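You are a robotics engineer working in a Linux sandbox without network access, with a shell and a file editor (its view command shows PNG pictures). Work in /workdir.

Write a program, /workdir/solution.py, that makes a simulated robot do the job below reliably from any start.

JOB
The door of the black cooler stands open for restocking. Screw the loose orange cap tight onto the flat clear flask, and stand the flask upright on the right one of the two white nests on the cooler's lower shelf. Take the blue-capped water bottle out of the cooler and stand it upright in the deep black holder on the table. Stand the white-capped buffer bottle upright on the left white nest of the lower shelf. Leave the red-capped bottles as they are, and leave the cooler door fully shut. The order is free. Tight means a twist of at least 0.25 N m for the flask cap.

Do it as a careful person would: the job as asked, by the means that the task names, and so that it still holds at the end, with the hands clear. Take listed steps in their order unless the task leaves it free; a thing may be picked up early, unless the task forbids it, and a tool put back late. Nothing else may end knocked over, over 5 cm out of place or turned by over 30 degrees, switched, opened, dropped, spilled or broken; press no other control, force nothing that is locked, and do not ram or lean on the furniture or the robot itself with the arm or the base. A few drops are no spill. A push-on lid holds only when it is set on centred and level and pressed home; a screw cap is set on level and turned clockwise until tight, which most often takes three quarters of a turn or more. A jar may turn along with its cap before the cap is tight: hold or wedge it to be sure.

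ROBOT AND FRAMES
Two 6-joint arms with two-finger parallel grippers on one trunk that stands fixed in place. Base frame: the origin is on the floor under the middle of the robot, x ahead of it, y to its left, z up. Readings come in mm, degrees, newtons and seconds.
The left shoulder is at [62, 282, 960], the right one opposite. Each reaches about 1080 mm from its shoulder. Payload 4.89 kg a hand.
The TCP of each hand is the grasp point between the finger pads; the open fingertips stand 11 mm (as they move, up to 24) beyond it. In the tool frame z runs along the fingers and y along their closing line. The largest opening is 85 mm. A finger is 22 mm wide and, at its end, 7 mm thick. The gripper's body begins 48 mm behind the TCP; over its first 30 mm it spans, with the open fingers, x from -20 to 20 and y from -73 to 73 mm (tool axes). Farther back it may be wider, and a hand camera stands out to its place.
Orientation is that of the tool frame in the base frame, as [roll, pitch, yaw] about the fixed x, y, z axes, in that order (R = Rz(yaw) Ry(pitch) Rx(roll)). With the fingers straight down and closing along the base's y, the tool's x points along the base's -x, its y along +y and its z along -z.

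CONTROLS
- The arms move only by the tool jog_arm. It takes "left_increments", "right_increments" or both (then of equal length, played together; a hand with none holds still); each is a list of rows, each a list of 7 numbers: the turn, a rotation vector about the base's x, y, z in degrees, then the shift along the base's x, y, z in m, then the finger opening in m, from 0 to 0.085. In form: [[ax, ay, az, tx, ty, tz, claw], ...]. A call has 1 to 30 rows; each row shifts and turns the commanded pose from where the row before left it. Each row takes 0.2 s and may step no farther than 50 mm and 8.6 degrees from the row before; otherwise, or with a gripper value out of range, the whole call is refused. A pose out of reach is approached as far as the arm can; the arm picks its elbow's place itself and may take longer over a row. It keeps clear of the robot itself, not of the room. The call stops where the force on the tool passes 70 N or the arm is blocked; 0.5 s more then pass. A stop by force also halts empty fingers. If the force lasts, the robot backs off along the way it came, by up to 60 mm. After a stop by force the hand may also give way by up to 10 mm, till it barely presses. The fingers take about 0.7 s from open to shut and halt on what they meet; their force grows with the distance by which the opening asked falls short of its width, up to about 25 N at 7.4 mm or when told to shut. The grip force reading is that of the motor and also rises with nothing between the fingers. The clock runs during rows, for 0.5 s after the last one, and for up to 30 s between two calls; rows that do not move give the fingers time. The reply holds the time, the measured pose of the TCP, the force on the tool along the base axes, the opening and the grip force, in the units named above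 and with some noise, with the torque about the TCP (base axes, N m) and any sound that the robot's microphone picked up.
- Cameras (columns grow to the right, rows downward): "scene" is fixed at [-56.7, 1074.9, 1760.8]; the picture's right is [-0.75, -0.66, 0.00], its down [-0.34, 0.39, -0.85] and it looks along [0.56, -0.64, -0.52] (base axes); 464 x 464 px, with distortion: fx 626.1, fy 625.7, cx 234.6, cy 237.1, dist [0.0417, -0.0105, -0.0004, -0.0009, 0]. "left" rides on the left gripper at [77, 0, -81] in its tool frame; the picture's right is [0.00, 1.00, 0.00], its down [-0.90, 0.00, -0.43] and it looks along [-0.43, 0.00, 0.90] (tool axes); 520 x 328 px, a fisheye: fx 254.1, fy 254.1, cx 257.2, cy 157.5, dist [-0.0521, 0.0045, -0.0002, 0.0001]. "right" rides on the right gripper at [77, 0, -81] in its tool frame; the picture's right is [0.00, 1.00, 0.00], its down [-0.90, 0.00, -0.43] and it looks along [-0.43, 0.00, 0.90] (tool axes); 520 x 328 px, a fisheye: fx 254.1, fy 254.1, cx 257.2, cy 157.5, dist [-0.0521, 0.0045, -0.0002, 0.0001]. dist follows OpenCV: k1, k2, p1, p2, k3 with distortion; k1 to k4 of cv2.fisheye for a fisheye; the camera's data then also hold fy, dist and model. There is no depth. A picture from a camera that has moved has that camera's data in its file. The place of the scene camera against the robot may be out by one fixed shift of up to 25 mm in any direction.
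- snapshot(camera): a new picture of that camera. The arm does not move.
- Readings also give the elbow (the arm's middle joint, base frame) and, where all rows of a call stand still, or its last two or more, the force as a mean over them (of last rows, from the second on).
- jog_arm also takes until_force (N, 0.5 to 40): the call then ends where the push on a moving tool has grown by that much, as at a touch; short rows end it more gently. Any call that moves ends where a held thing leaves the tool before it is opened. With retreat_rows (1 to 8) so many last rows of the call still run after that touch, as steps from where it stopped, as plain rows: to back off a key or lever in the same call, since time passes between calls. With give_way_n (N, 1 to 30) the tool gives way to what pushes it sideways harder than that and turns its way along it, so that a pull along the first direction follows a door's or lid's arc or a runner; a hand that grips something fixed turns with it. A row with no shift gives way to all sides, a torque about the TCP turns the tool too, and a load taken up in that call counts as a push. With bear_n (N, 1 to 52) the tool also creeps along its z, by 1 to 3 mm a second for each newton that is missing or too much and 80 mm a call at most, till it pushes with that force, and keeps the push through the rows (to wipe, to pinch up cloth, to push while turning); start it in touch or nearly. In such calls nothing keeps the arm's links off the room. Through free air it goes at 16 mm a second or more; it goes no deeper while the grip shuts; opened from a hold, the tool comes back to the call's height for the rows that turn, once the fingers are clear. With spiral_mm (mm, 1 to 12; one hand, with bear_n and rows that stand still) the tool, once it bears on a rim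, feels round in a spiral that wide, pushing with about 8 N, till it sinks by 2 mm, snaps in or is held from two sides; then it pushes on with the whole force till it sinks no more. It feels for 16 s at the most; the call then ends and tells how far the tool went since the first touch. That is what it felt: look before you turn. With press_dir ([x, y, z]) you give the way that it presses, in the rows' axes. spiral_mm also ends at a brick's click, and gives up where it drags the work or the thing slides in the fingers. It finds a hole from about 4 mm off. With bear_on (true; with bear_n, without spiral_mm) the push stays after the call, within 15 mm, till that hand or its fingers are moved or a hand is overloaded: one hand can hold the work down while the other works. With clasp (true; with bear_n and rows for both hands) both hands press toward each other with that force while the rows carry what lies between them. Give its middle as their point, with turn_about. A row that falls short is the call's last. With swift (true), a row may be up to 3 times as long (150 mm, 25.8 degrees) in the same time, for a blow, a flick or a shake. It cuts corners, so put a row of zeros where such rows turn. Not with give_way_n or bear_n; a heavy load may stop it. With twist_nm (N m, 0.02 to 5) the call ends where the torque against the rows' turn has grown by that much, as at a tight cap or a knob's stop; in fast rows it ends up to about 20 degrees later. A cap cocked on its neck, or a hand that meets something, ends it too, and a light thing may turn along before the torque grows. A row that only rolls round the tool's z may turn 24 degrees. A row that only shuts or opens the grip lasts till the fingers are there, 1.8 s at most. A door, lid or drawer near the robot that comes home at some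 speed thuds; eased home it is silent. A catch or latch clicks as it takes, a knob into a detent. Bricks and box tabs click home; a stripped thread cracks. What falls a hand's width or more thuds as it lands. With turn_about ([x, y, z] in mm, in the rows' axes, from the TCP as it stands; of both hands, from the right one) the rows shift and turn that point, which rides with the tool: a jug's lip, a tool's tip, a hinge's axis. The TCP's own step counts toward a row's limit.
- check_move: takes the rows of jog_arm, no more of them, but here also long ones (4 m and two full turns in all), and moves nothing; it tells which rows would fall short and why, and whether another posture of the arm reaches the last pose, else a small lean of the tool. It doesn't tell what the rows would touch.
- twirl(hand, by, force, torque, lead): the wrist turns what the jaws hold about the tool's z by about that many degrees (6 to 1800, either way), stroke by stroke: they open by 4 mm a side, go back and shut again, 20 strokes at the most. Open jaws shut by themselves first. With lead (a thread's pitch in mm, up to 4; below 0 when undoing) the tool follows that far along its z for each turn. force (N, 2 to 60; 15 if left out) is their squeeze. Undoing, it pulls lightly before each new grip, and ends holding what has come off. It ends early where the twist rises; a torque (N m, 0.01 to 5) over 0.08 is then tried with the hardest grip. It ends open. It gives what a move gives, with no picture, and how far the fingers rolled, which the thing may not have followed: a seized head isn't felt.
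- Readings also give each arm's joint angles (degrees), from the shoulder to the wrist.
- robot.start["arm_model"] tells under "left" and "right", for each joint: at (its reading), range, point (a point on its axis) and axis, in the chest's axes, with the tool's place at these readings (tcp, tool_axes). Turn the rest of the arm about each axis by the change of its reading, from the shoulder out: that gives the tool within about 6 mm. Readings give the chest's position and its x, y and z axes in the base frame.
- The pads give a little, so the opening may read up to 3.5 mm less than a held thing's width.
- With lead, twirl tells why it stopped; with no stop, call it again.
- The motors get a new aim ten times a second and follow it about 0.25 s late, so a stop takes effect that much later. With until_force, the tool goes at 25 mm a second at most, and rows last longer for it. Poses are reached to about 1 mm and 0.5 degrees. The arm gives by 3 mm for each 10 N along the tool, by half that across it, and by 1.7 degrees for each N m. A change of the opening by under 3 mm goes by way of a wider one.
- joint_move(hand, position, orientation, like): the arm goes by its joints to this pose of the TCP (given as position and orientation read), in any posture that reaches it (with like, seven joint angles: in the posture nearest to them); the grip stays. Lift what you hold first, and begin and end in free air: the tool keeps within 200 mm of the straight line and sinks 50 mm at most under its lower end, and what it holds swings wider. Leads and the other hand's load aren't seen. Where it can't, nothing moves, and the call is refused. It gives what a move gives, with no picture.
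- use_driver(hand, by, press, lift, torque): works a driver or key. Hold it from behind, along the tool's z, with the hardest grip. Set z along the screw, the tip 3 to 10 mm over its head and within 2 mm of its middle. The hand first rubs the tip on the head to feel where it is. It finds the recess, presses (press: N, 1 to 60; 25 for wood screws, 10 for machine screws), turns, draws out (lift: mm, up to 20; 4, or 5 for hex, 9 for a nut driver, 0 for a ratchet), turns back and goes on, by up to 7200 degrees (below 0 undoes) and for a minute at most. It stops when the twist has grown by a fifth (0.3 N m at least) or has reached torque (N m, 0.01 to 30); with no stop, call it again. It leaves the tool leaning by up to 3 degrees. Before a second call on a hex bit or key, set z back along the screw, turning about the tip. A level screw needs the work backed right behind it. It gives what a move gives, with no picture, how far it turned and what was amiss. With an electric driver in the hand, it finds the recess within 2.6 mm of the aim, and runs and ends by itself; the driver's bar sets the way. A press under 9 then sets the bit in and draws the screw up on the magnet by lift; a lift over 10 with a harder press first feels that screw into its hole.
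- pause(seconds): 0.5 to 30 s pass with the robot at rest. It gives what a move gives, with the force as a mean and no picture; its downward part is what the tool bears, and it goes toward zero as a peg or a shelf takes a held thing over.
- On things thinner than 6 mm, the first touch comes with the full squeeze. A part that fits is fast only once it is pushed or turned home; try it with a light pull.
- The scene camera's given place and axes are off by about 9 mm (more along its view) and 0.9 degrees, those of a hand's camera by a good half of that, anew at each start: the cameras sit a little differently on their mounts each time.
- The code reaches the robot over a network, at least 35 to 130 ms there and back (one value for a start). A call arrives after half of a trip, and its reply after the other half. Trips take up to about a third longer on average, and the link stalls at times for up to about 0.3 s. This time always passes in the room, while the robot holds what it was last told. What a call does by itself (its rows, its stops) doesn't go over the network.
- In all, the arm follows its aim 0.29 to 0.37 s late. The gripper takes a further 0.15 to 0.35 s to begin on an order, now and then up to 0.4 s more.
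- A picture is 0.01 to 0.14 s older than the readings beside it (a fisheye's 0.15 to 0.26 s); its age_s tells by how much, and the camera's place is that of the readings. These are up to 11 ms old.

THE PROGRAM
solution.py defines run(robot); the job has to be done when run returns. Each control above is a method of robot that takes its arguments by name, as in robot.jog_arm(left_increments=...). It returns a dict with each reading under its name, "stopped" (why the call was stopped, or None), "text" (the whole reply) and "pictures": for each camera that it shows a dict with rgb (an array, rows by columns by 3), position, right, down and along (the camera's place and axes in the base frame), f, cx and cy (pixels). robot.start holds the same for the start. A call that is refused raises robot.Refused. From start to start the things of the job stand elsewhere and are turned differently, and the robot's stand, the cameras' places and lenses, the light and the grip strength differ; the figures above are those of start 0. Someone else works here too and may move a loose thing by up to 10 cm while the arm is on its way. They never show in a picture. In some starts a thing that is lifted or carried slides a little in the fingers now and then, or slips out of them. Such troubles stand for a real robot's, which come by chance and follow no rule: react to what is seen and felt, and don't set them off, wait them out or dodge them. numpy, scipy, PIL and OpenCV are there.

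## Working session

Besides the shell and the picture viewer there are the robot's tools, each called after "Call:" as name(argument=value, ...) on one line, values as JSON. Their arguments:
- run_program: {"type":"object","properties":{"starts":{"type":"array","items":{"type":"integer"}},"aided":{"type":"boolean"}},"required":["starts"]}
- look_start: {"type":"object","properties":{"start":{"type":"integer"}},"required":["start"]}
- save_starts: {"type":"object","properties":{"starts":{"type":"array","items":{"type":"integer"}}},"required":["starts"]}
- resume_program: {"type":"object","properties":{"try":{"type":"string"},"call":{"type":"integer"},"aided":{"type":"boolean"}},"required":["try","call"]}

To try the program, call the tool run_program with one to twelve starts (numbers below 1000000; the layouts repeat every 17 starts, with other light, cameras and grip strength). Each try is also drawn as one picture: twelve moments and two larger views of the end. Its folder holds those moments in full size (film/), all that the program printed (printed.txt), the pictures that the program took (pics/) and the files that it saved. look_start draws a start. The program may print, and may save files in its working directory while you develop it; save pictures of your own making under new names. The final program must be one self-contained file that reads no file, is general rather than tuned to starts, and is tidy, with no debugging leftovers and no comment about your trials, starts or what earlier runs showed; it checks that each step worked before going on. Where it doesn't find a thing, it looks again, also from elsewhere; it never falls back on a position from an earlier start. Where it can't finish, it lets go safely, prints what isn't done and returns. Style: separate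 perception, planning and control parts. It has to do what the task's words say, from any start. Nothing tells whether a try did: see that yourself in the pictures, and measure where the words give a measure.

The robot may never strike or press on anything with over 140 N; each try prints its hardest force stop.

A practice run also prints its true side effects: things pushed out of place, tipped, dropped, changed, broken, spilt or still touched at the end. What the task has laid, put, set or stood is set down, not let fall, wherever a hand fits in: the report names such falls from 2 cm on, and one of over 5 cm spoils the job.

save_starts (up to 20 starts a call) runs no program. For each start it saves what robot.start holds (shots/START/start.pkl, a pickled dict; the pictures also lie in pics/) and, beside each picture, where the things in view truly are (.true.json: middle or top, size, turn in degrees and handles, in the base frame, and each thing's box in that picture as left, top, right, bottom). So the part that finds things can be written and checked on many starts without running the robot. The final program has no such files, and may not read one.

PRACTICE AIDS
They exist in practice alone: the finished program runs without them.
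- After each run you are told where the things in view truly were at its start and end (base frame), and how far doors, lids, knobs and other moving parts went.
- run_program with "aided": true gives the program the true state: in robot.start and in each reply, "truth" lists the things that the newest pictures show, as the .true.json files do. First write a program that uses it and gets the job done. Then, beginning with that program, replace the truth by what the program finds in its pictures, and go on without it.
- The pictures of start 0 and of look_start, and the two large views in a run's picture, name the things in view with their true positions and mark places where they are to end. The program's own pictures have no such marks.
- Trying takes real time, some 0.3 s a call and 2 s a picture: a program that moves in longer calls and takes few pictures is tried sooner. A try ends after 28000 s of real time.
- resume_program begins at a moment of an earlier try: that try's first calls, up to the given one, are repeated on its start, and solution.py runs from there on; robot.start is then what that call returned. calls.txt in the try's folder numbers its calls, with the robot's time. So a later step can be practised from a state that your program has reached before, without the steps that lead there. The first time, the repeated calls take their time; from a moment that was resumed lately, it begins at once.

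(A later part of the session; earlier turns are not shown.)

```bash
cd /workdir && sed -n 421,560p src/p1_perception.py && cat src/p3_control.py
```

```text
        if thing.pose is None:
            return view
        eye = view.camera.position[:2]
        reach = np.inf if thing is self.holder else np.linalg.norm(thing.pose.position[:2] - eye)
        return view.behind([(other.shape, other.pose) for other in self.things
                            if other not in (thing, self.holder) and other.pose is not None
                            and np.linalg.norm(other.pose.position[:2] - eye) < reach])

    def find(self, thing, views, guesses, radius=24.0):
        """Looks for a thing near the guessed poses and notes where it stands."""
        if thing is self.holder:
            return self._find_holder([self._uncovered(thing, view) for view in views], guesses, radius)
        if thing is self.cap:
            return self._find_cap(views, guesses, radius)
        match = search(views, thing.shape if thing is self.buffer else thing.top, guesses, radius)
        if thing.oblong and match.quality >= 0.6:
            turned = [upright(match.pose.position, yaw) for yaw in range(0, 180, 6)]
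            as_guessed = search(views, thing.shape, [match.pose], 0.0, oblong=True)
            match = search(views, thing.shape, turned, 0.0, oblong=True)
            if len(guesses) == 1 and as_guessed.quality > max(match.quality - 0.12, 0.6):
                match = as_guessed
        if match.quality >= 0.6:
            thing.pose = match.pose
        return match.quality >= 0.6

    def _find_cap(self, views, guesses, radius):
        """Also notes how the cap lies: upright, upturned or rolled on its side."""
        if self.flask.pose is not None:
            views = [view.behind([(COLLAR, self.flask.pose)]) for view in views]
        match = search(views, LOOSE_CAP, guesses, radius)
        top = UPTURNED_CAP if is_hollow(views, match.pose) else LOOSE_CAP
        if match.quality < 0.85:
            turned = [upright(guess.position, yaw) for guess in guesses for yaw in range(0, 180, 30)]
            rolled = search(views, ROLLED_CAP, turned, radius, oblong=True)
            if rolled.quality > match.quality + 0.08:
                top, match = ROLLED_CAP, rolled
        if match.quality >= 0.6:
            self.cap.top, self.cap.oblong, self.cap.pose = top, top is ROLLED_CAP, match.pose
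        return match.quality >= 0.6

    def _find_holder(self, views, guesses, radius):
        yaw = (self.holder.pose or self.bench).yaw
        near = len(guesses) == 1
        for turns in ([0],) if near else ([0], range(-80, 91, 10)):
            turned = [upright(guess.position, yaw + angle) for guess in guesses for angle in turns]
            match = search(views, HOLDER, turned, radius, oblong=True)
            if match.quality >= (0.4 if near else 0.52):
                self.holder.pose = match.pose
                return True
        return False

    def confirm(self, thing, view):
        """Whether a thing still stands where it was last seen; refines its pose if so."""
        return thing.pose is not None and self.find(thing, [view], [thing.pose], 8.0)

    def _faces_cooler(self, view):
        ahead = view.hand.outward((0, 0, 260))
        return self.in_cooler(ahead) and ahead[2] > SHELF_Z - 80

    def track(self, thing, view):
        """Finds a thing at its last place or anywhere on the surface that the view faces."""
        return self.confirm(thing, view) or self.find(
            thing, [view], self.cooler_tiles() if self._faces_cooler(view) else self.table_tiles())

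    def should_show(self, thing, view):
        view = self._uncovered(thing, view)
        return all(share_in_view(view, shape, thing.pose) > share
                   for shape, share in ((thing.shape, 0.7), (thing.top, 0.85)) if shape)

    def watch(self, view, besides=None):
        """Follows the bystanders that should be in a picture; tells whether one was moved."""
        moved = False
        for thing in self.things:
            last = thing.pose
            if thing is besides or last is None or self.in_cooler(last.position) != self._faces_cooler(view):
                continue
            if not self.should_show(thing, view):
                continue
            if not self.confirm(thing, view):
                self.find(thing, [view], tiles(last, (-120, 120), (-120, 120), 0))
            if thing.pose.distance(last) > 3 + 0.035 * last.distance(view.camera):
                moved = True
            else:
                thing.pose = last
        return moved


def measure_in_hand(view, load):
    """The load as its coloured top shows it: the same unless it has slid, None if it is not seen.

    A thing slides along its axis; held from the side, it also swivels between the finger pads.
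    """
    hand, top = view.hand, load.thing.top
    expected, middle = hand @ load.in_hand, top[0].vertices.mean(0)
    closing, along = hand.axes[:, 1], expected.axes[:, 2]
    across = unit(np.cross(closing, along))
    from_side = abs(along @ hand.axes[:, 2]) < 0.7
    shifts = np.vstack([grid(along, across * from_side, 12.0, 2.0) + aside * closing for aside in (-1.5, 0, 1.5)])
    freedoms = [Freedom(along, None, 10.0), Freedom(closing, None, 1.0), Freedom(across, None, 6.0)]
    room = max((expected.outward(middle) - hand.position) @ along + 30, 20)

    def with_top_moved(shift):
        swivel = np.degrees(np.arctan2(shift @ across, middle[2] - BALANCE_HEIGHT)) if from_side else 0.0
        return expected.turned(closing, swivel, expected.outward(middle)).shifted(shift)

    def top_shift(pose):
        return pose.outward(middle) - expected.outward(middle)

    matches = []
    for slide in np.arange(0, room, 14):
        for sway in (0, -16, 16, -32, 32)[:5 if from_side else 1]:
            pose = with_top_moved(sway * across - slide * along)
            pose = pose.shifted(shifts[scan([view], top, pose, shifts, 2.0, in_hand=True).argmax()])
            for reaches in ((8, 5, 3), (4, 3, 2, 1.5)):
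                pose, = adjust([([view], top, with_top_moved(top_shift(pose)), freedoms[:2 + from_side])],
                               reaches, in_hand=True)
            matches.append(Match(pose, quality([view], top, pose, in_hand=True)))
        if max(match.quality for match in matches) > 0.8:
            break
    pose, match = max(matches, key=lambda match: match.quality)
    slide = hand.axes.T @ top_shift(pose)
    if match < (0.55 if from_side else 0.45):
        return None
    if np.hypot(slide[0], slide[2]) < (5.5 if from_side else 3.0):
        return load
    return load._replace(in_hand=(hand.inverse() @ pose).shifted(-slide[1] * EY))


def measure_hanging(view, load):
    """The flask that hangs by its cap, as its body shows it; None if that is not seen."""
    pose, body = view.hand @ load.in_hand, load.thing.body
    axis, pivot = pose.axes[:, 2], pose.outward((0, 0, FLASK_HEIGHT))
    turned = [pose.turned(axis, angle, pivot) for angle in range(-90, 90, 3)]
    pose = max(turned, key=lambda guess: scan([view], body, guess, np.zeros((1, 3)), 4.0)[0])
    freedoms = [Freedom(axis, pivot, 20.0), Freedom(view.hand.axes[:, 1], pivot, 1.0),
                Freedom(view.hand.axes[:, 0], pivot, 1.0)]
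    pose, = adjust([([view], body, pose, freedoms)], (8, 5, 3, 2, 1.5))
    return load._replace(in_hand=view.hand.inverse() @ pose) if quality([view], body, pose) > 0.45 else None
# ======================================================================================
# Control
# ======================================================================================

STILL = (np.zeros(3), np.zeros(3))
BRISK_STEP, GENTLE_STEP = 49.0, 12.0  # mm for each row


class Slipped(Unfinished):
    """The held thing has left the fingers, or sits in them so badly that it must be taken anew."""


class Knocked(Unfinished):
    """The arm has run into something."""


class Link:
    """The connection to the robot, with its latest readings."""

    def __init__(self, robot):
        self.robot, self.readings = robot, dict(robot.start)

    def call(self, control, **arguments):
        try:
            reply = getattr(self.robot, control)(**arguments)
        except self.robot.Refused as refusal:
            raise Unfinished(f"{control} was refused: {refusal}") from refusal
        self.readings.update(reply)
        return reply


class Arm:
    """One arm; every move is checked for its arrival and for its load."""

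    def __init__(self, link, hand):
        self.link, self.hand = link, hand
        self.mount = Mount()
        self.asked_opening = min(self.opening, OPEN)
        self.load = None

    def _reading(self, name):
        return np.array(self.link.readings[f"{self.hand}_{name}"], float)

    @property
    def pose(self):
        axes = Rotation.from_euler("xyz", self._reading("orientation"), degrees=True).as_matrix()
        return Pose(self._reading("position"), axes)

    @property
    def joints(self):
        return self._reading("joint angles")

    @property
    def opening(self):
        return float(self._reading("width"))

    @property
    def flipped(self):
        return self.joints[5] < 0

    @property
    def twist(self):
        """The torque that resists a clockwise turn, in N m."""
        return self._reading("ft_torque")[2]

    def _jog(self, rows, **guards):
        """Plays rows of (rotation, shift); tells whether a guard ended them."""
        increments = [[*map(float, rotation), *map(float, np.divide(shift, 1000)), self.asked_opening / 1000]
                      for rotation, shift in rows]
        stopped = self.link.call("jog_arm", **{f"{self.hand}_increments": increments}, **guards)["stopped"] or ""
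        if self.load and ("left the tool" in stopped or abs(self.opening - self.load.width) > 3.5):
            name = self.load.thing.name
            self.load = self.load._replace(width=self.opening) if self.opening > 8 else None
            raise Slipped(f"the {name} slipped in the fingers")
        if stopped and not (guards and "asked" in stopped):
            raise Knocked(f"the {self.hand} arm was stopped ({stopped})")
        return bool(stopped)

    def _follow(self, poses, step, swing, settle, **guards):
        path = straight_path([self.pose, *poses], step, swing)
        rows = [(rotation_between(a.axes, b.axes), b.position - a.position) for a, b in zip(path, path[1:])]
        rows += [STILL] * settle
        return any(self._jog(rows[start:start + 30], **guards) for start in range(0, len(rows), 30))

    def _is_at(self, pose, distance, angle):
        here = self.pose
        return here.distance(pose) < distance and np.linalg.norm(rotation_between(here.axes, pose.axes)) < angle

    def move(self, *poses, step=40.0, swing=8.0):
        """Goes along straight lines through the poses."""
        if not all(self._is_at(pose, 2, 1) for pose in poses):
            self._follow(poses, step, swing, settle=2)
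        if not self._is_at(poses[-1], 3, 2) and self._is_at(poses[-1], 15, 8):
            self._follow(poses[-1:], step, swing, settle=2)
        if not self._is_at(poses[-1], 6, 4):
            raise Unfinished(f"the {self.hand} arm fell short of its aim")

    def swing(self, *targets, step=BRISK_STEP):
        """Goes along straight lines in joint space through poses or joint angles."""
        joint_sets = [solve_arm(self.hand, t, self.flipped) if isinstance(t, Pose) else t for t in targets]
        if any(joints is None for joints in joint_sets):
            raise Unfinished(f"a pose is out of the {self.hand} arm's reach")
        self.move(*joint_path(self.hand, [self.joints, *joint_sets]), step=step, swing=8.5)

    def repose(self, joints):
        """Goes to joint angles in any posture."""
        pose = arm_frames(self.hand, joints)[0]
        orientation = Rotation.from_matrix(pose.axes).as_euler("xyz", degrees=True)
        self.link.call("joint_move", hand=self.hand, position=pose.position.tolist(),
                       orientation=orientation.tolist(), like=[float(angle) for angle in joints])
        if np.abs(self.joints - joints).max() > 6:
            raise Unfinished(f"the {self.hand} arm did not take the posture asked")

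    def touch(self, *poses, force, step=3.0):
        """Creeps through the poses; tells whether it met something."""
        met = self._follow(poses, step, 3.0, settle=0, until_force=force)
        if not met and not self._is_at(poses[-1], 2.5, 2):
            met = self._follow(poses[-1:], step, 3.0, settle=2, until_force=force)
        return met

    def screw(self, angle, rate, **guards):
        """Turns clockwise about the vertical; tells whether a guard ended the turn."""
        rows = [(-rate * EZ, np.zeros(3))] * round(angle / rate)
        return self._jog(rows + [STILL] * 2, **guards)

    def grip(self, opening):
        """Opens or shuts the fingers and returns the width between them."""
        if opening > 0:
            self.load = None
        if opening != self.asked_opening:
            self.asked_opening = opening
            self._jog([STILL] * 3)
        return self.opening

    def look(self):
        picture = self.link.call("snapshot", camera=self.hand)["pictures"][self.hand]
        return View(picture, self.pose, self.opening, self.mount)
```

```bash
cd /workdir && cat src/p4_job.py
```

```text
# ======================================================================================
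# The job
# ======================================================================================

ATTEMPTS = 5
TIGHT_TWIST, LEAST_TWIST = 0.36, 0.29  # N m: aimed at, and accepted when the fingers slip


class Job:
    """The steps of the job; each one checks its result and tries again where that can help."""

    def __init__(self, robot):
        link = Link(robot)
        self.left, self.right = Arm(link, "left"), Arm(link, "right")
        self.scene = Scene()
        self.planner = Planner(self.scene)
        self.taken_from = None
        self.cap_tight = self.holder_sought = self.door_shut = False

    def undone(self):
        scene = self.scene
        placed = [scene.holder.pose is not None and scene.is_seated(thing) for thing in scene.goods]
        goals = ("the cap screwed tight", "the flask on the right nest", "the water bottle in the holder",
                 "the buffer bottle on the left nest", "the cooler door shut")
        return [goal for goal, met in zip(goals, (self.cap_tight, *placed, self.door_shut)) if not met]

    def _persist(self, step):
        """Tries a step until it works, but not past a second knock; after a mishap the hand is cleared."""
        mishaps = []
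        while len(mishaps) < 2 * ATTEMPTS and sum(isinstance(mishap, Knocked) for mishap in mishaps) < 2:
            try:
                if mishaps:
                    self.clear_hand()
                    self._review()
                return step()
            except Unfinished as problem:
                print(f"Mishap: {problem}.")
                mishaps.append(problem)
        raise mishaps[-1]

    # ---- looking ----

    def survey(self):
        """Finds the furniture, the door and the loose things, and calibrates the left camera."""
        left, scene = self.left, self.scene
        for lookout in BENCH_LOOKOUTS:
            left.move(lookout)
            cooler_views = [left.look()]
            if scene.find_bench(cooler_views):
                break
        else:
            raise Unfinished("the nests in the cooler were not found")
        left.move(scene.bench @ COOLER_LOOKOUT)
        cooler_views.append(left.look())
        left.move(scene.bench @ COOLER_CORNER)
        for shift in ((0, 0, 0), (-20, 25, 0), (0, -25, 15)):
            if scene.calibrate(cooler_views, [self._look_from(scene.bench @ lookout.shifted(shift))
                                              for lookout in TABLE_LOOKOUTS]):
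                break
        else:
            raise Unfinished("the things on the table were not found")
        if not scene.find_door(cooler_views):
            raise Unfinished("the cooler door was not found")
        scene.find(scene.water, cooler_views, scene.cooler_tiles())

    def _travel(self, pose):
        left = self.left
        if left.flipped:
            left.move(*self.planner.route(left.pose, pose, left.load))
        else:
            left.move(self.planner.outside(left.pose))
            left.swing(pose, step=GENTLE_STEP if left.load else BRISK_STEP)

    def _look_from(self, pose):
        self._travel(pose)
        return self.left.look()

    def _look_round(self):
        """Yields pictures from one lookout after another, the nearest first."""
        lookouts = [self.scene.bench @ pose for pose in (LEVEL_LOOKOUTS if self.left.flipped else TABLE_LOOKOUTS)]
        return map(self._look_from, sorted(lookouts, key=self.left.pose.distance))

    def _locate(self, thing):
        """Searches for a thing whose place is not known."""
        if thing.pose is None and not any(self.scene.track(thing, view) for view in self._look_round()):
            raise Unfinished(f"the {thing.name} was not found")

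    def _review(self):
        """Looks at all things again; tells whether one was moved."""
        return any([self.scene.watch(view) for view in self._look_round()])

    def _as_planned(self, thing, planned, view):
        """Whether a picture shows a thing, and all around it, where a plan has them."""
        scene = self.scene
        if scene.should_show(thing, view) and not scene.track(thing, view):
            thing.pose = None
        others_moved = scene.watch(view, besides=thing)
        return not others_moved and thing.lies_like(planned)

    def _look_at_load(self, strict=False):
        """Notes how the load sits in the fingers and returns the view past it.

        With strict, a load that a level hand holds badly counts as slipped.
        """
        left = self.left
        view = left.look()
        seen = measure_in_hand(view, left.load)
        left.load = seen or left.load
        if strict and left.flipped and not (seen and self.planner.holds_well(seen)):
            raise Slipped(f"the {left.load.thing.name} slid too far in the fingers")
        return view.behind([(left.load.thing.shape, view.hand @ left.load.in_hand)])

    # ---- taking and setting down ----

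    def _take(self, thing, choose_grasp, opening, width, slack=2.5):
        """Reaches for a thing, looking again at every stop, and shuts the fingers on it."""
        left = self.left
        for _ in range(ATTEMPTS):
            left.grip(opening)
            self._locate(thing)
            planned, way_back = copy(thing), []
            *stops, grasp = self.planner.reach_path(choose_grasp())
            self._travel(stops[0])
            for stop in stops:
                left.move(stop)
                way_back.insert(0, stop)
                if not self._as_planned(thing, planned, left.look()):
                    break
            else:
                met = left.touch(grasp.shifted(thing.pose.position - planned.pose.position), force=8, step=5)
                if not met and abs(left.grip(0) - width) < slack:
                    left.load = held_load(thing, left.pose)._replace(width=left.opening)
                    self.taken_from, thing.pose = thing.pose, None
                    return
                left.grip(opening)
                left.move(*way_back)
                break
            left.move(*way_back)
        raise Unfinished(f"the {thing.name} could not be taken hold of")

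    def _lift(self):
        """Lifts the load clear; one that has not come up with the hand is set back and let go."""
        left = self.left
        grasp, above, outside = self.planner.lift_path(left.pose)
        try:
            left.move(above, step=15)
            self._look_at_load(strict=True)
        except Slipped:
            if left.load:
                self._look_at_load()
                righted = self.planner.righting(left.pose, left.load)
                left.touch(righted, righted.at_height(grasp.position[2] - 5), force=3)
                self._release(left.load.thing, self.taken_from)
            raise
        left.move(outside, step=30)

    def _lower(self, choose_path):
        """Lowers the load until its seat bears it, planning anew where it sees a change; returns its pose there."""
        left, thing = self.left, self.left.load.thing
        for _ in range(ATTEMPTS):
            planned, way_back, changed = left.load, [], False
            *stops, low = choose_path()
            self._travel(stops[0])
            for stop in stops:
                if way_back and left.touch(stop, force=6, step=8):
                    break
                way_back.insert(0, stop)
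                changed = self.scene.watch(self._look_at_load(strict=True)) or left.load is not planned
                if changed:
                    break
            else:
                if self._feel_for_seat(stops[-1], low):
                    return low @ planned.in_hand
            left.move(*way_back)
            if not changed:
                break
        raise Unfinished(f"the {thing.name} could not be set down")

    def _feel_for_seat(self, above, low):
        """Goes down until the load is borne at the right height, stepping aside from a rim."""
        left = self.left
        lowest = -4 if left.flipped else -20  # how a load hangs is less well known from above
        for aside in np.outer((0, 4, -4), low.axes[:, 1]):
            left.move(above.shifted(aside))
            met = left.touch(low.shifted(aside - 20 * EZ), force=3)
            if met and lowest < left.pose.position[2] - low.position[2] < 12:
                return True
        return False

    def _release(self, thing, seat):
        """Opens the fingers, draws back and sees where the thing stands."""
        left = self.left
        left.grip(OPEN)
        outside, lookout, *_ = self.planner.reach_path(left.pose)
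        left.move(lookout, step=20)
        thing.pose = upright(seat.position, seat.yaw)
        if not self.scene.track(thing, left.look()):
            thing.pose = None
        left.move(outside)

    def clear_hand(self):
        """Leaves the left hand open and clear; what it holds is stood on a free spot of the table."""
        left, planner = self.left, self.planner
        if left.load:
            self._look_at_load()
            *stops, above, low = planner.stopover(left.load) if left.flipped else planner.parking(left.load)
            self._travel(stops[0])
            left.move(*stops)
            if not left.touch(above, low.shifted(-30 * EZ), force=3):
                raise Unfinished(f"the table was not felt under the {left.load.thing.name}")
            self._release(left.load.thing, low @ left.load.in_hand)
        elif left.asked_opening == 0:
            left.grip(OPEN)
            left.move(planner.reach_path(left.pose)[1], step=20)
        left.move(planner.outside(left.pose))

    # ---- the cap ----

    def cap_flask(self):
        """Screws the cap on tight and leaves the flask standing on the table."""
        self._persist(self._close_flask)

    def _close_flask(self):
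        if self.scene.flask.top is COLLAR:
            self._seat_cap()
        if not self.cap_tight:
            self._lift_by_cap()
            self._tighten()
            self._release(self.scene.flask, self._lower(lambda: self.planner.parking(self.left.load)))

    def _pick_cap(self):
        """Takes the cap from straight above; one that does not lie ready for that is righted first."""
        left, cap = self.left, self.scene.cap
        for _ in range(2 * ATTEMPTS):
            self._locate(cap)
            self._locate(self.scene.flask)
            if self.planner.flask_should_move():
                self._move_flask()
            self._take(cap, self.planner.cap_grasp, CAP_OPENING, cap.grip_width, slack=13)
            self._lift()
            if is_ready(cap, left.pose) and abs(left.opening - cap.grip_width) < 2.5:
                return
            self._right_cap()
        raise Unfinished("the cap could not be stood upright")

    def _move_flask(self):
        """Takes the open flask by its neck, just above the table, to a spot with room for the capping."""
        left, flask, planner = self.left, self.scene.flask, self.planner
        self._take(flask, planner.neck_grasp, CAP_OPENING, np.mean(NECK_WIDTHS), slack=np.ptp(NECK_WIDTHS) / 2 + 3)
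        try:
            left.move(*planner.skimming_path(left.pose, self.taken_from), step=GENTLE_STEP)
        finally:
            if left.load:
                left.touch(left.pose.shifted(-15 * EZ), force=3)
                self._release(flask, (left.pose @ left.load.in_hand).at_height(TABLE_Z))

    def _right_cap(self):
        """Lays the cap on a free spot and rocks it over there, a quarter turn at a time."""
        left, cap = self.left, self.scene.cap
        laid = self._lower(lambda: self.planner.rocking_place(left.load))
        spot = upright(laid.position, left.pose.yaw - 180)
        for _ in range((cap.top is ROLLED_CAP) + 2 * (cap.top is UPTURNED_CAP)):
            arc = rocking_arc(spot)
            left.grip(CAP_OPENING)
            left.move(*[pose.shifted(3 * EZ) for pose in arc[2::-1]], arc[0])
            if abs(left.grip(0) - cap.grip_width) > 2.5:
                break
            left.move(*[pose.shifted(12 * EZ) for pose in arc], step=10)
            left.touch(arc[-1].shifted(-8 * EZ), force=2, step=2)
            spot = spot @ Pose(-10 * EX)
        self._release(cap, spot)

    def _seat_cap(self):
        left, scene, planner = self.left, self.scene, self.planner
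        self._pick_cap()
        for bias in (0, 0, 2, -2):
            self._locate(scene.flask)
            planned, (yaw, lean) = copy(scene.flask), planner.hooking(left.load)
            hover = (planner.cap_on_neck(yaw, lean) @ left.load.in_hand.inverse()).at_height(HOVER_Z)
            left.swing(hover, step=GENTLE_STEP)
            if not self._as_planned(scene.flask, planned, self._look_at_load()):
                continue
            if self._hook_cap(yaw, lean, bias):
                left.grip(CAP_OPENING)
                scene.flask.top = SEATED_TOP
                left.move(left.pose.at_height(HOVER_Z))
                return
            left.move(hover)
        raise Unfinished("the cap could not be set on the neck")

    def _hook_cap(self, yaw, lean, bias):
        """Dips one side of the cap over the neck, draws it home, levels it and presses it down."""
        left = self.left

        def at(tilt, slide, rise):
            return self.planner.cap_on_neck(yaw, lean, tilt, slide + bias, rise) @ left.load.in_hand.inverse()

        def rise_now(tilt, slide):
            return left.pose.position[2] - at(tilt, slide, 0).position[2]

        left.move(at(HOOK_TILT, 4, 12))
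        left.touch(at(HOOK_TILT, 4, -7), force=2, step=2)
        rise = rise_now(HOOK_TILT, 4)
        left.move(at(HOOK_TILT, 4, rise + 1), at(HOOK_TILT, -3.5, rise + 1), at(10, -3.5, rise - 1.5),
                  at(0, -3, rise - 1), at(0, 0, rise - 2), step=1.5, swing=3.0)
        met = left.touch(at(0, 0, -20), force=3, step=2)
        seated = met and rise_now(0, 0) < -7.5
        if not seated:
            left.move(at(0, 0, 15), step=10)
        return seated

    def _lift_by_cap(self):
        """Starts the thread, lifts the flask by its cap and sees how it hangs."""
        left, scene, flask = self.left, self.scene, self.scene.flask
        sweep = FIRST_TURN if flask.top is SEATED_TOP else 0
        self._take(flask, lambda: self.planner.turning_grasp(sweep), CAP_OPENING, scene.cap.grip_width)
        if sweep:
            left.screw(sweep, 12, bear_n=8, twist_nm=0.2)
        flask.top = SCREWED_TOP
        on_table = (left.pose @ left.load.in_hand).at_height(TABLE_Z)
        left.load = left.load._replace(in_hand=left.pose.inverse() @ on_table)
        left.move(left.pose.shifted(60 * EZ), step=15)
        for _ in range(3):
            view = left.look()
            if search([view], COLLAR, [self.taken_from]).quality > 0.6:
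                flask.top, flask.pose = COLLAR, self.taken_from
                left.load = left.load._replace(thing=scene.cap, in_hand=left.load.in_hand @ Pose((0, 0, 143)))
                raise Unfinished("the cap did not catch the thread")
            hanging = measure_hanging(view, measure_in_hand(view, left.load) or left.load)
            if hanging:
                left.load = hanging
                return
            left.swing(left.pose.turned(EZ, 40, left.pose.position))
        raise Unfinished("the flask was lost from sight")

    def _tighten(self):
        """Brings the flask to the right hand, which holds it while the left one twists the cap."""
        left, right = self.left, self.right
        left.move(*self.planner.hanging_path(left.pose.shifted(-60 * EZ), left.load)[1:], step=30)
        left.swing(LEFT_HUB)
        left.move(LEFT_TUCKED)
        left.swing(LEFT_FOLDED, LEFT_BEHIND)
        before = MEETING.shifted(-90 * MEETING.axes[:, 2])
        right.grip(75)
        right.move(Pose((300, -450, 1230), right.pose.axes))
        right.swing(RIGHT_FOLDED, RIGHT_BEHIND, RIGHT_READY, before)
        try:
            left.swing(self.planner.meeting(left.load).shifted((0, 60, 15)))
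            self._look_at_load()
            left.move(self.planner.meeting(left.load))
            right.move(MEETING.shifted(-6 * MEETING.axes[:, 2]), step=20)
            if abs(right.grip(0) - self.scene.flask.grip_width) > 3:
                raise Unfinished("the right hand did not get hold of the flask")
            self._twist_tight()
        finally:
            right.grip(75)
            right.move(before)
            right.swing(RIGHT_READY, RIGHT_BEHIND)
            left.move(left.pose.shifted((0, 60, 15)))
            left.swing(LEFT_BEHIND, LEFT_FOLDED)
            left.move(LEFT_TUCKED, LEFT_HUB)

    def _twist_tight(self):
        """Turns the cap in short strokes until it resists; the right hand holds the flask."""
        left, twists = self.left, []
        load, flask = left.load, left.pose @ left.load.in_hand
        grip_z = flask.position[2] + CAP_GRIP_HEIGHT
        left.load = None
        try:
            while not self.cap_tight and len(twists) < 60:
                unwind = 120 * (left.joints[6] < -160)
                if unwind or left.pose.position[2] > grip_z + 5:
                    left.grip(CAP_OPENING)
                    left.swing(left.pose.turned(EZ, unwind, left.pose.position).at_height(grip_z))
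                    left.grip(0)
                stopped = left.screw(8, 4, twist_nm=0.6)
                twists.append(left.twist)
                self.cap_tight = stopped or twists[-1] > TIGHT_TWIST or min(twists[-4:]) > LEAST_TWIST
        finally:
            left.load = Load(load.thing, left.pose.inverse() @ flask, left.grip(0))
        if not self.cap_tight:
            raise Unfinished("the cap did not come tight")

    # ---- the cooler ----

    def restock(self):
        """Carries the flask and the bottles to their seats with a level hand."""
        left = self.left
        left.swing(FLIP_START)
        for joints in (*FLIP_JOINTS, solve_arm("left", FLIP_END, flipped=True)):
            left.repose(joints)
        self._persist(self._seat_goods)

    def _seat_goods(self):
        scene = self.scene
        for _ in range(3 * ATTEMPTS):
            for thing in (scene.holder, *scene.goods):
                self._locate(thing)
            misplaced = [thing for thing in scene.goods if not scene.is_seated(thing)]
            if misplaced:
                self._carry(self._choose_carry(misplaced))
            elif not self._review():
                return
        raise Unfinished("the flask and the bottles did not all stay in place")

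    def _choose_carry(self, things):
        """Moves a thing out of the way only if a second look shows that there is no other way."""
        for _ in range(2):
            with suppress(NoWay):
                return self.planner.direct_carry(things)
            if not self._review():
                break
        return self.planner.freeing_carry(things)

    def _carry(self, carry):
        """Takes a thing to its spot or seat; if the holder is not where it was, the water bottle goes back."""
        scene, planner = self.scene, self.planner
        thing, spot, _ = carry
        self._take(thing, lambda: planner.side_grasp(thing), OPEN, thing.grip_width)
        self._lift()
        if thing is scene.water and not spot and not self._sight_holder() and not self.holder_sought:
            scene.holder.pose, self.holder_sought, spot = None, True, self.taken_from
        self._release(thing, self._lower(lambda: planner.placing(self.left.load, spot or scene.seat(thing))))

    def _sight_holder(self):
        """Looks for the holder past the held bottle; tells whether it was found."""
        left = self.left
        for lookout in self.planner.holder_lookouts(left.pose, left.load)[:2]:
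            self._travel(lookout.at_height(TRAVEL_Z))
            left.move(lookout)
            if self.scene.track(self.scene.holder, self._look_at_load(strict=True)):
                return True
        return False

    def shut_door(self):
        """Pushes the door home with the right hand and feels that it stays shut."""
        right, scene, planner = self.right, self.scene, self.planner
        self._travel(scene.bench @ LEFT_ASIDE)
        start = scene.door_angle + 8
        push = planner.door_arc(start)
        joints = solve_arm("right", push(start))
        right.grip(0)
        right.swing(np.array([joints[0], *RIGHT_BEHIND[1:]]), joints)
        right.move(*map(push, np.arange(start, 5, -3)), push(5), step=15)
        for force in (12, 20, 30):
            right.touch(push(-2), force=force)
            right.move(push(5), step=15)
            if right.touch(push(-2), force=3) and right.pose.distance(push(0)) < 11:
                self.door_shut = True
                break
        right.move(push(5), push(5).shifted(-100 * scene.bench.axes[:, 0]), step=20)
        if not self.door_shut:
            raise Unfinished("the door did not stay shut")


def run(robot):
    job = Job(robot)
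    try:
        job.survey()
        job.cap_flask()
        job.restock()
        job.shut_door()
    except Unfinished as problem:
        with suppress(Unfinished):
            job.clear_hand()
        print(f"Stopped: {problem}. Not done: {', '.join(job.undone())}.")
    else:
        print("The job is done.")
```

```bash
cd /workdir && sed -n 1,300p src/p2_planning.py
```

```text
# ======================================================================================
# Planning
# ======================================================================================

# The arms are mirror images. Joints are listed as read; the third reading is always 0, and the
# elbow's range ends where the arm would fold onto itself.
JOINT_RANGE = np.array([(-170, 170), (-95, 112), (-90, 90), (2, 154), (-66, 273), (-170, 170), (-175, 175)])
ARM_BASE = np.array([60.0, 420.0, 960.0])
UPPER_ARM, FOREARM, WRIST_OFFSET, WRIST_LENGTH, TOOL_LENGTH = 425.0, 392.0, 134.0, 100.0, 242.0
FLANGE_AXES = np.array([[-1.0, 0, 0], [0, 0, -1], [0, -1, 0]])
MIRROR = {"left": np.eye(3), "right": np.diag([1.0, -1.0, 1.0])}

# Fixed obstacles as (low corner, high corner); things rest on the first two.
BENCH_BLOCKS = {
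    "table": ((TABLE_EDGE, -450, 0), (1300, 1500, TABLE_Z)),
    "lower shelf": ((718, -300, 995), (1250, 190, NEST_Z)),
    "upper shelf": ((718, -300, 1306), (1250, 190, 1318)),
    "cooler left": ((698, 188, 800), (1250, 230, 1720)),
    "cooler right": ((698, -340, 800), (1250, -295, 1720)),
    "cooler base": ((698, -340, 800), (1250, 230, 890)),
    "red bottle": ((863, 108, 1000), (937, 182, 1185)),
    "incubator": ((590, 736, 800), (1300, 1500, 1800)),
    "incubator door": ((533, 718, 835), (595, 1500, 1800)),
}
ROBOT_BLOCKS = (((-160, -560, 640), (162, 560, 800)), ((-110, -30, 800), (-50, 30, 1500)),
                ((-110, -70, 1420), (40, 70, 1530)))
DOOR_BLOCKS = (((0, -32, 820), (578, 2, 1720)), ((520, 0, 890), (552, 45, 1030)))

OPEN, CAP_OPENING = 85.0, 46.0
HOVER_Z = 1030.0  # a downward hand clears everything on the table
TRAVEL_Z = 1165.0  # a level hand and its load clear everything on the table
AMPLE_CLEARANCE, FAIR_CLEARANCE, LEAST_CLEARANCE, BARRED = 25.0, 5.0, -3.0, -1000.0
FLASK_GRIP, BOTTLE_GRIP = (73.0, 9.0), (98.0, 5.0)  # height and pitch of the level hand
CAP_GRIP_HEIGHT, NECK_GRIP_HEIGHT = 159.0, 146.0
FIRST_TURN = 168.0
HOOK_TILT, ROCK_TILT = 14.0, 41.0
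PINCH_TILTS = (0, -15, 15, -28, 28, -ROCK_TILT, ROCK_TILT)

# The hands meet behind the mast, where the cooler's door is not in the way.
MEETING = Pose((-340, 180, 1020), pointing(80, 0, 180))
LEFT_FOLDED = np.array([0, -44, 0, 114, 70, 90, 0])
LEFT_BEHIND = np.array([145, -44, 0, 114, 70, 90, 0])
RIGHT_FOLDED = np.array([-10, -48, 0, 108, 60, 90, -10])
RIGHT_BEHIND = np.array([138, -48, 0, 108, 60, 90, 0])
RIGHT_READY = np.array([138, 0, 0, 110, 170, 120, 0])
LEFT_HUB = Pose((500, 430, 1170), downward(0))
LEFT_TUCKED = Pose((270, 290, 1200), downward(0))

# The left wrist flips over between its downward and its level work.
FLIP_START = Pose((400, 400, 1250), downward(0))
FLIP_JOINTS = ((-30, -35, 0, 115, 40, 25, 0), (-30, -35, 0, 115, 15, -25, 0))
FLIP_END = Pose((480, 330, 1200), pointing(0, 25))

# Where the left camera looks from; all but the first are in the bench frame.
BENCH_LOOKOUTS = [Pose((520, 130, 1250), pointing(-20, 62, 180)), Pose((480, 60, 1270), pointing(-10, 58, 180)),
                  Pose((540, 200, 1230), pointing(-25, 62, 180))]
COOLER_LOOKOUT = Pose((620, -20, 1230), pointing(-10, 70, 180))
COOLER_CORNER = Pose((560, 200, 1230), pointing(-10, 80, 180))
TABLE_LOOKOUTS = [Pose((640, 480, 1150), downward(0)), Pose((760, 520, 1090), downward(-80)),
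                  Pose((790, 480, 1080), downward(0)), Pose((770, 460, 1090), downward(90))]
LEVEL_LOOKOUTS = [Pose((520, 330, TRAVEL_Z), pointing(15, 30)), Pose((600, 560, TRAVEL_Z), pointing(0, 20)),
                  Pose((600, 60, TRAVEL_Z), pointing(-15, 10)), Pose((615, -60, TRAVEL_Z), pointing(-5, 10))]
FREE_SPOT, CAPPING_SPOT = Pose((780, 480, TABLE_Z)), Pose((820, 390, TABLE_Z))
LEFT_ASIDE = Pose((680, 570, TRAVEL_Z), pointing(0, 10))

Block = namedtuple("Block", "pose half rounding kind")
Option = namedtuple("Option", "plan penalty")
Carry = namedtuple("Carry", "thing spot left_over")  # without a spot, the thing goes to its seat


class NoWay(Unfinished):
    """None of the ways to do a step is clear and within reach."""


def solve_arm(hand, pose, flipped=False):
    """Joint angles for a tool pose with the elbow up; None when out of reach."""
    mirror = MIRROR[hand]
    axes = mirror @ pose.axes @ mirror
    wrist = mirror @ pose.position - TOOL_LENGTH * axes[:, 2] - ARM_BASE
    radius = np.hypot(*wrist[:2])
    if radius <= WRIST_OFFSET:
        return None
    azimuth = heading(wrist) + np.degrees(np.arcsin(WRIST_OFFSET / radius))
    axes, wrist = turn(EZ, -azimuth) @ axes, turn(EZ, -azimuth) @ wrist
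    sign = -1 if flipped else 1
    bend = sign * np.degrees(np.arccos(np.clip(-axes[1, 2], -1, 1)))
    pitch = np.degrees(np.arctan2(-sign * axes[0, 2], -sign * axes[2, 2]))
    x, _, z = wrist - WRIST_LENGTH * turn(EY, pitch)[:, 0]
    cosine = (x * x + z * z - UPPER_ARM ** 2 - FOREARM ** 2) / (2 * UPPER_ARM * FOREARM)
    if abs(cosine) > 1:
        return None
    elbow = np.arccos(cosine)
    lift = np.degrees(np.arctan2(x, z) - np.arctan2(FOREARM * np.sin(elbow), UPPER_ARM + FOREARM * cosine))
    elbow = np.degrees(elbow)
    rest = (turn(EY, pitch) @ turn(EX, bend) @ FLANGE_AXES).T @ axes
    return np.array([wrap(-azimuth), lift, 0, elbow, wrap(lift + elbow - pitch - 103.5) + 103.5, bend,
                     -heading(rest[:, 0])])


def arm_frames(hand, joints):
    """The tool pose and the points of the arm from the shoulder to the wrist."""
    swivel, pitch = turn(EZ, -joints[0]), turn(EY, joints[1] + joints[3] - joints[4])
    elbow = UPPER_ARM * turn(EY, joints[1])[:, 2]
    wrist = elbow + FOREARM * turn(EY, joints[1] + joints[3])[:, 2]
    points = np.array([-138 * EY, elbow - 138 * EY, elbow - 7 * EY, wrist - 7 * EY, wrist - WRIST_OFFSET * EY,
                       wrist - WRIST_OFFSET * EY + WRIST_LENGTH * pitch[:, 0]]) @ swivel.T + ARM_BASE
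    axes = swivel @ pitch @ turn(EX, joints[5]) @ FLANGE_AXES @ turn(EZ, -joints[6])
    mirror = MIRROR[hand]
    return Pose(mirror @ (points[-1] + TOOL_LENGTH * axes[:, 2]), mirror @ axes @ mirror), points @ mirror


def is_downward(pose):
    return pose.pitch > 44


def held_load(thing, grasp):
    """How a thing will sit in the hand once the fingers have centred and squared it."""
    yaw = thing.pose.yaw if is_downward(grasp) else heading(grasp.axes[:, 2])
    in_hand = grasp.inverse() @ upright(thing.pose.position, yaw)
    return Load(thing, in_hand.shifted(-in_hand.position[1] * EY), thing.grip_width)


def cap_pinch(spot, tilt):
    """The hand at a cap on the table, tilted about its closing line; a positive tilt raises the camera."""
    axes = downward(spot.yaw) @ turn(EY, tilt)
    height = 2.5 + np.abs(axes[2]) @ (11.0, 0.0, 7.5)
    return Pose(spot.position + height * EZ - 16 * axes[:, 2], axes)


def is_ready(cap, grasp):
    """Whether a cap taken by a grasp can go onto the flask as it is."""
    return cap.top is LOOSE_CAP and grasp.pitch > 85


def rocking_arc(spot):
    """The hand's poses that tip a cap over by nearly a quarter turn."""
    return [cap_pinch(spot, tilt) for tilt in np.linspace(-ROCK_TILT, ROCK_TILT, 5)]


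def joint_margin(joints):
    return min((joints - JOINT_RANGE[:, 0]).min(), (JOINT_RANGE[:, 1] - joints).min(), abs(joints[5]) - 10)


def straight_path(poses, step=45.0, swing=12.0):
    """Poses at short intervals along straight lines through the given ones."""
    path = [poses[0]]
    for start, end in zip(poses, poses[1:]):
        rotation = rotation_between(start.axes, end.axes)
        angle = np.linalg.norm(rotation)
        count = int(np.ceil(max(start.distance(end) / step, angle / swing, 1)))
        path += [Pose(start.position + (end.position - start.position) * share,
                      turn(unit(rotation), angle * share) @ start.axes if angle > 1e-6 else start.axes)
                 for share in np.arange(1, count + 1) / count]
    return path


def joint_path(hand, joint_sets, swing=6.0):
    """Tool poses along straight lines in joint space."""
    return [arm_frames(hand, joints)[0] for start, end in zip(joint_sets, joint_sets[1:])
            for joints in np.linspace(start, end, int(np.abs(np.subtract(end, start)).max() / swing) + 2)[1:]]


def capsules(*items):
    """Rows of (x, y, z, radius) for spheres that fill (start, end, radius, count) capsules."""
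    return np.vstack([np.column_stack([np.linspace(start, end, count), np.full(count, radius)])
                      for start, end, radius, count in items])


def gripper_spheres(opening):
    """The gripper in its tool frame: its body with the camera and its clamp, and its fingertips."""
    tip, finger = fingertip_reach(opening), opening / 2 + 5
    clamp = [turn(EZ, angle) @ (42, 0, -109) for angle in range(0, 360, 24)]
    body = capsules(((0, -50, -64), (0, 50, -64), 23, 6), ((45, 0, -115), (80, 0, -90), 24, 3),
                    *[(point, point, 14, 1) for point in clamp],
                    *[((0, side * (finger + 6), -32), (0, side * 52, -50), 15, 2) for side in (-1, 1)])
    tips = capsules(*[((0, side * finger, tip - 9), (0, side * (finger + 4), -20), 11, 3) for side in (-1, 1)])
    return body, tips


def block_between(frame, low, high, kind, rounding=0.0):
    return Block(frame @ Pose(np.add(low, high) / 2), np.subtract(high, low) / 2, rounding, kind)


def block_distance(block, spheres):
    excess = np.abs(block.pose.inward(spheres[:, :3])) - block.half
    flat = excess[:, :2] + block.rounding
    level = np.linalg.norm(np.maximum(flat, 0), axis=1) + np.minimum(flat.max(1), 0) - block.rounding
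    apart = np.hypot(np.maximum(level, 0), np.maximum(excess[:, 2], 0))
    return apart + np.minimum(np.maximum(level, excess[:, 2]), 0) - spheres[:, 3]


@contextmanager
def supposing(thing, pose):
    """Lets plans be made as if a thing stood at a pose."""
    known, thing.pose = thing.pose, pose
    try:
        yield
    finally:
        thing.pose = known


class Planner:
    """Chooses among ways to do a step by the room that the arm has on each."""

    def __init__(self, scene, least_room=LEAST_CLEARANCE):
        self.scene, self.least_room = scene, least_room

    # ---- clearance ----

    def _blocks(self, besides, with_door):
        scene, origin = self.scene, Pose((0, 0, 0))
        blocks = [block_between(scene.bench, *corners, "support" if index < 2 else "wall")
                  for index, corners in enumerate(BENCH_BLOCKS.values())]
        blocks += [block_between(origin, *corners, "wall") for corners in ROBOT_BLOCKS]
        if with_door:
            blocks += [block_between(scene.door(scene.door_angle), *c, "wall") for c in DOOR_BLOCKS]
        return blocks + [block_between(thing.pose, (-length / 2, -width / 2, 0), (length / 2, width / 2, height),
                                       "support" if thing is scene.holder and scene.water in besides else "wall", rounding)
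                         for thing in scene.things if thing.pose is not None and thing not in besides
                         for length, width, height, rounding in thing.blocks]

    def clearance(self, poses, flipped=False, opening=OPEN, load=None, besides=(), hand="left"):
        """The least room along a path, in mm, from all but the things in besides; very low if out of reach."""
        if load:
            opening, besides = load.width, [load.thing, *besides]
        gripper, tips = gripper_spheres(opening)
        carried = np.zeros((0, 4))
        if load:
            length, _, height, _ = load.thing.blocks[0]
            ends = load.in_hand.outward([(0, 0, min(length, height) / 2), (0, 0, max(height - length / 2, 8))])
            carried = capsules((*ends, length / 2, 3))
        links, fingers, loads, least = [], [], [], np.inf
        for pose in straight_path(poses):
            joints = solve_arm(hand, pose, flipped)
            if joints is None or joint_margin(joints) < 4:
                return BARRED
            shoulder, elbow, forearm, wrist, knuckle, flange = arm_frames(hand, joints)[1]
            inner = capsules((shoulder, elbow, 56, 8), (elbow, forearm, 60, 3), (forearm, wrist, 44, 12))
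            placed = [np.column_stack([pose.outward(s[:, :3]), s[:, 3]]) for s in (gripper, tips, carried)]
            outer = np.vstack([capsules((flange - 20 * pose.axes[:, 2], pose.outward((0, 0, -105)), 41, 7)), placed[0]])
            gaps = np.linalg.norm(inner[:, None, :3] - outer[:, :3], axis=2) - inner[:, None, 3] - outer[:, 3]
            least = min(least, gaps.min() + 15, 3 * joint_margin(joints))
            across = unit(knuckle - wrist)
            links += [inner, outer, capsules((wrist - 25 * across, knuckle + 25 * across, 47, 8),
                                             (wrist, wrist, 66, 1), (knuckle, flange, 44, 4))]
            fingers.append(placed[1])
            loads.append(placed[2])
        links, fingers, loads = map(np.vstack, (links, fingers, loads))
        everything = np.vstack([links, fingers, loads])
        for block in self._blocks(besides, hand == "left"):
            least = min(least, block_distance(block, links if block.kind == "support" else everything).min())
        return least

    def _room_at(self, spot):
        """The room round a thing that stands at a spot of the table."""
        foot = np.array([[*spot.position + 20 * EZ, 45]])
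        return min(block_distance(block, foot)[0] for block in self._blocks([], False)[1:])

    def choose(self, what, options, *checks):
        """The plan with the best balance of preference and room, which is the least that any check gives."""
        best, best_score = None, -np.inf
        for plan, penalty in sorted(options, key=lambda option: option.penalty):
            room, needed = AMPLE_CLEARANCE, max(self.least_room, best_score + penalty + 0.1)
            with suppress(NoWay):
                for check in checks:
                    if room >= needed:
                        room = min(room, check(plan))
                if room >= needed:
                    best, best_score = plan, room - penalty
        if best is None:
            raise NoWay(f"there is no clear way to {what}")
        return best

    def room_ahead(self, plan_steps, *arguments):
        """Grades the room for later steps, which a method of the planner works out."""
        for needed, grade in ((FAIR_CLEARANCE, AMPLE_CLEARANCE), (LEAST_CLEARANCE, FAIR_CLEARANCE)):
            with suppress(NoWay):
                plan_steps(Planner(self.scene, needed), *arguments)
                return grade
        return BARRED

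    # ---- work from above ----

    def cap_grasp(self):
        """A grasp of the cap, from straight above and across its round side where there is room for that."""
        cap = self.scene.cap
        swings = range(0, 360, 15)
        spots = [cap.pose @ upright((0, 0, 0), swing) for swing in swings]
        options = [Option(cap_pinch(spot, tilt), abs(wrap(spot.yaw)) / 60 + abs(tilt) / 4 + 18 * bool(tilt)
                          + 30 * (cap.oblong and swing % 180 > 0))
                   for spot, swing in zip(spots, swings) for tilt in PINCH_TILTS]
        return self.choose("pick up the cap", options, partial(self._pinch_room, cap))

    def _pinch_room(self, thing, grasp):
        return self.clearance(self.reach_path(grasp)[::-1], opening=CAP_OPENING, besides=[thing])

    def rocking_place(self, load):
        """The path that lays the cap on a spot with room to rock it over, if it needs that."""
        lows = [self.scene.bench @ upright((x, y, TABLE_Z), yaw) @ load.in_hand.inverse()
                for x in range(660, 841, 30) for y in range(330, 651, 40) for yaw in range(0, 360, 15)]
```

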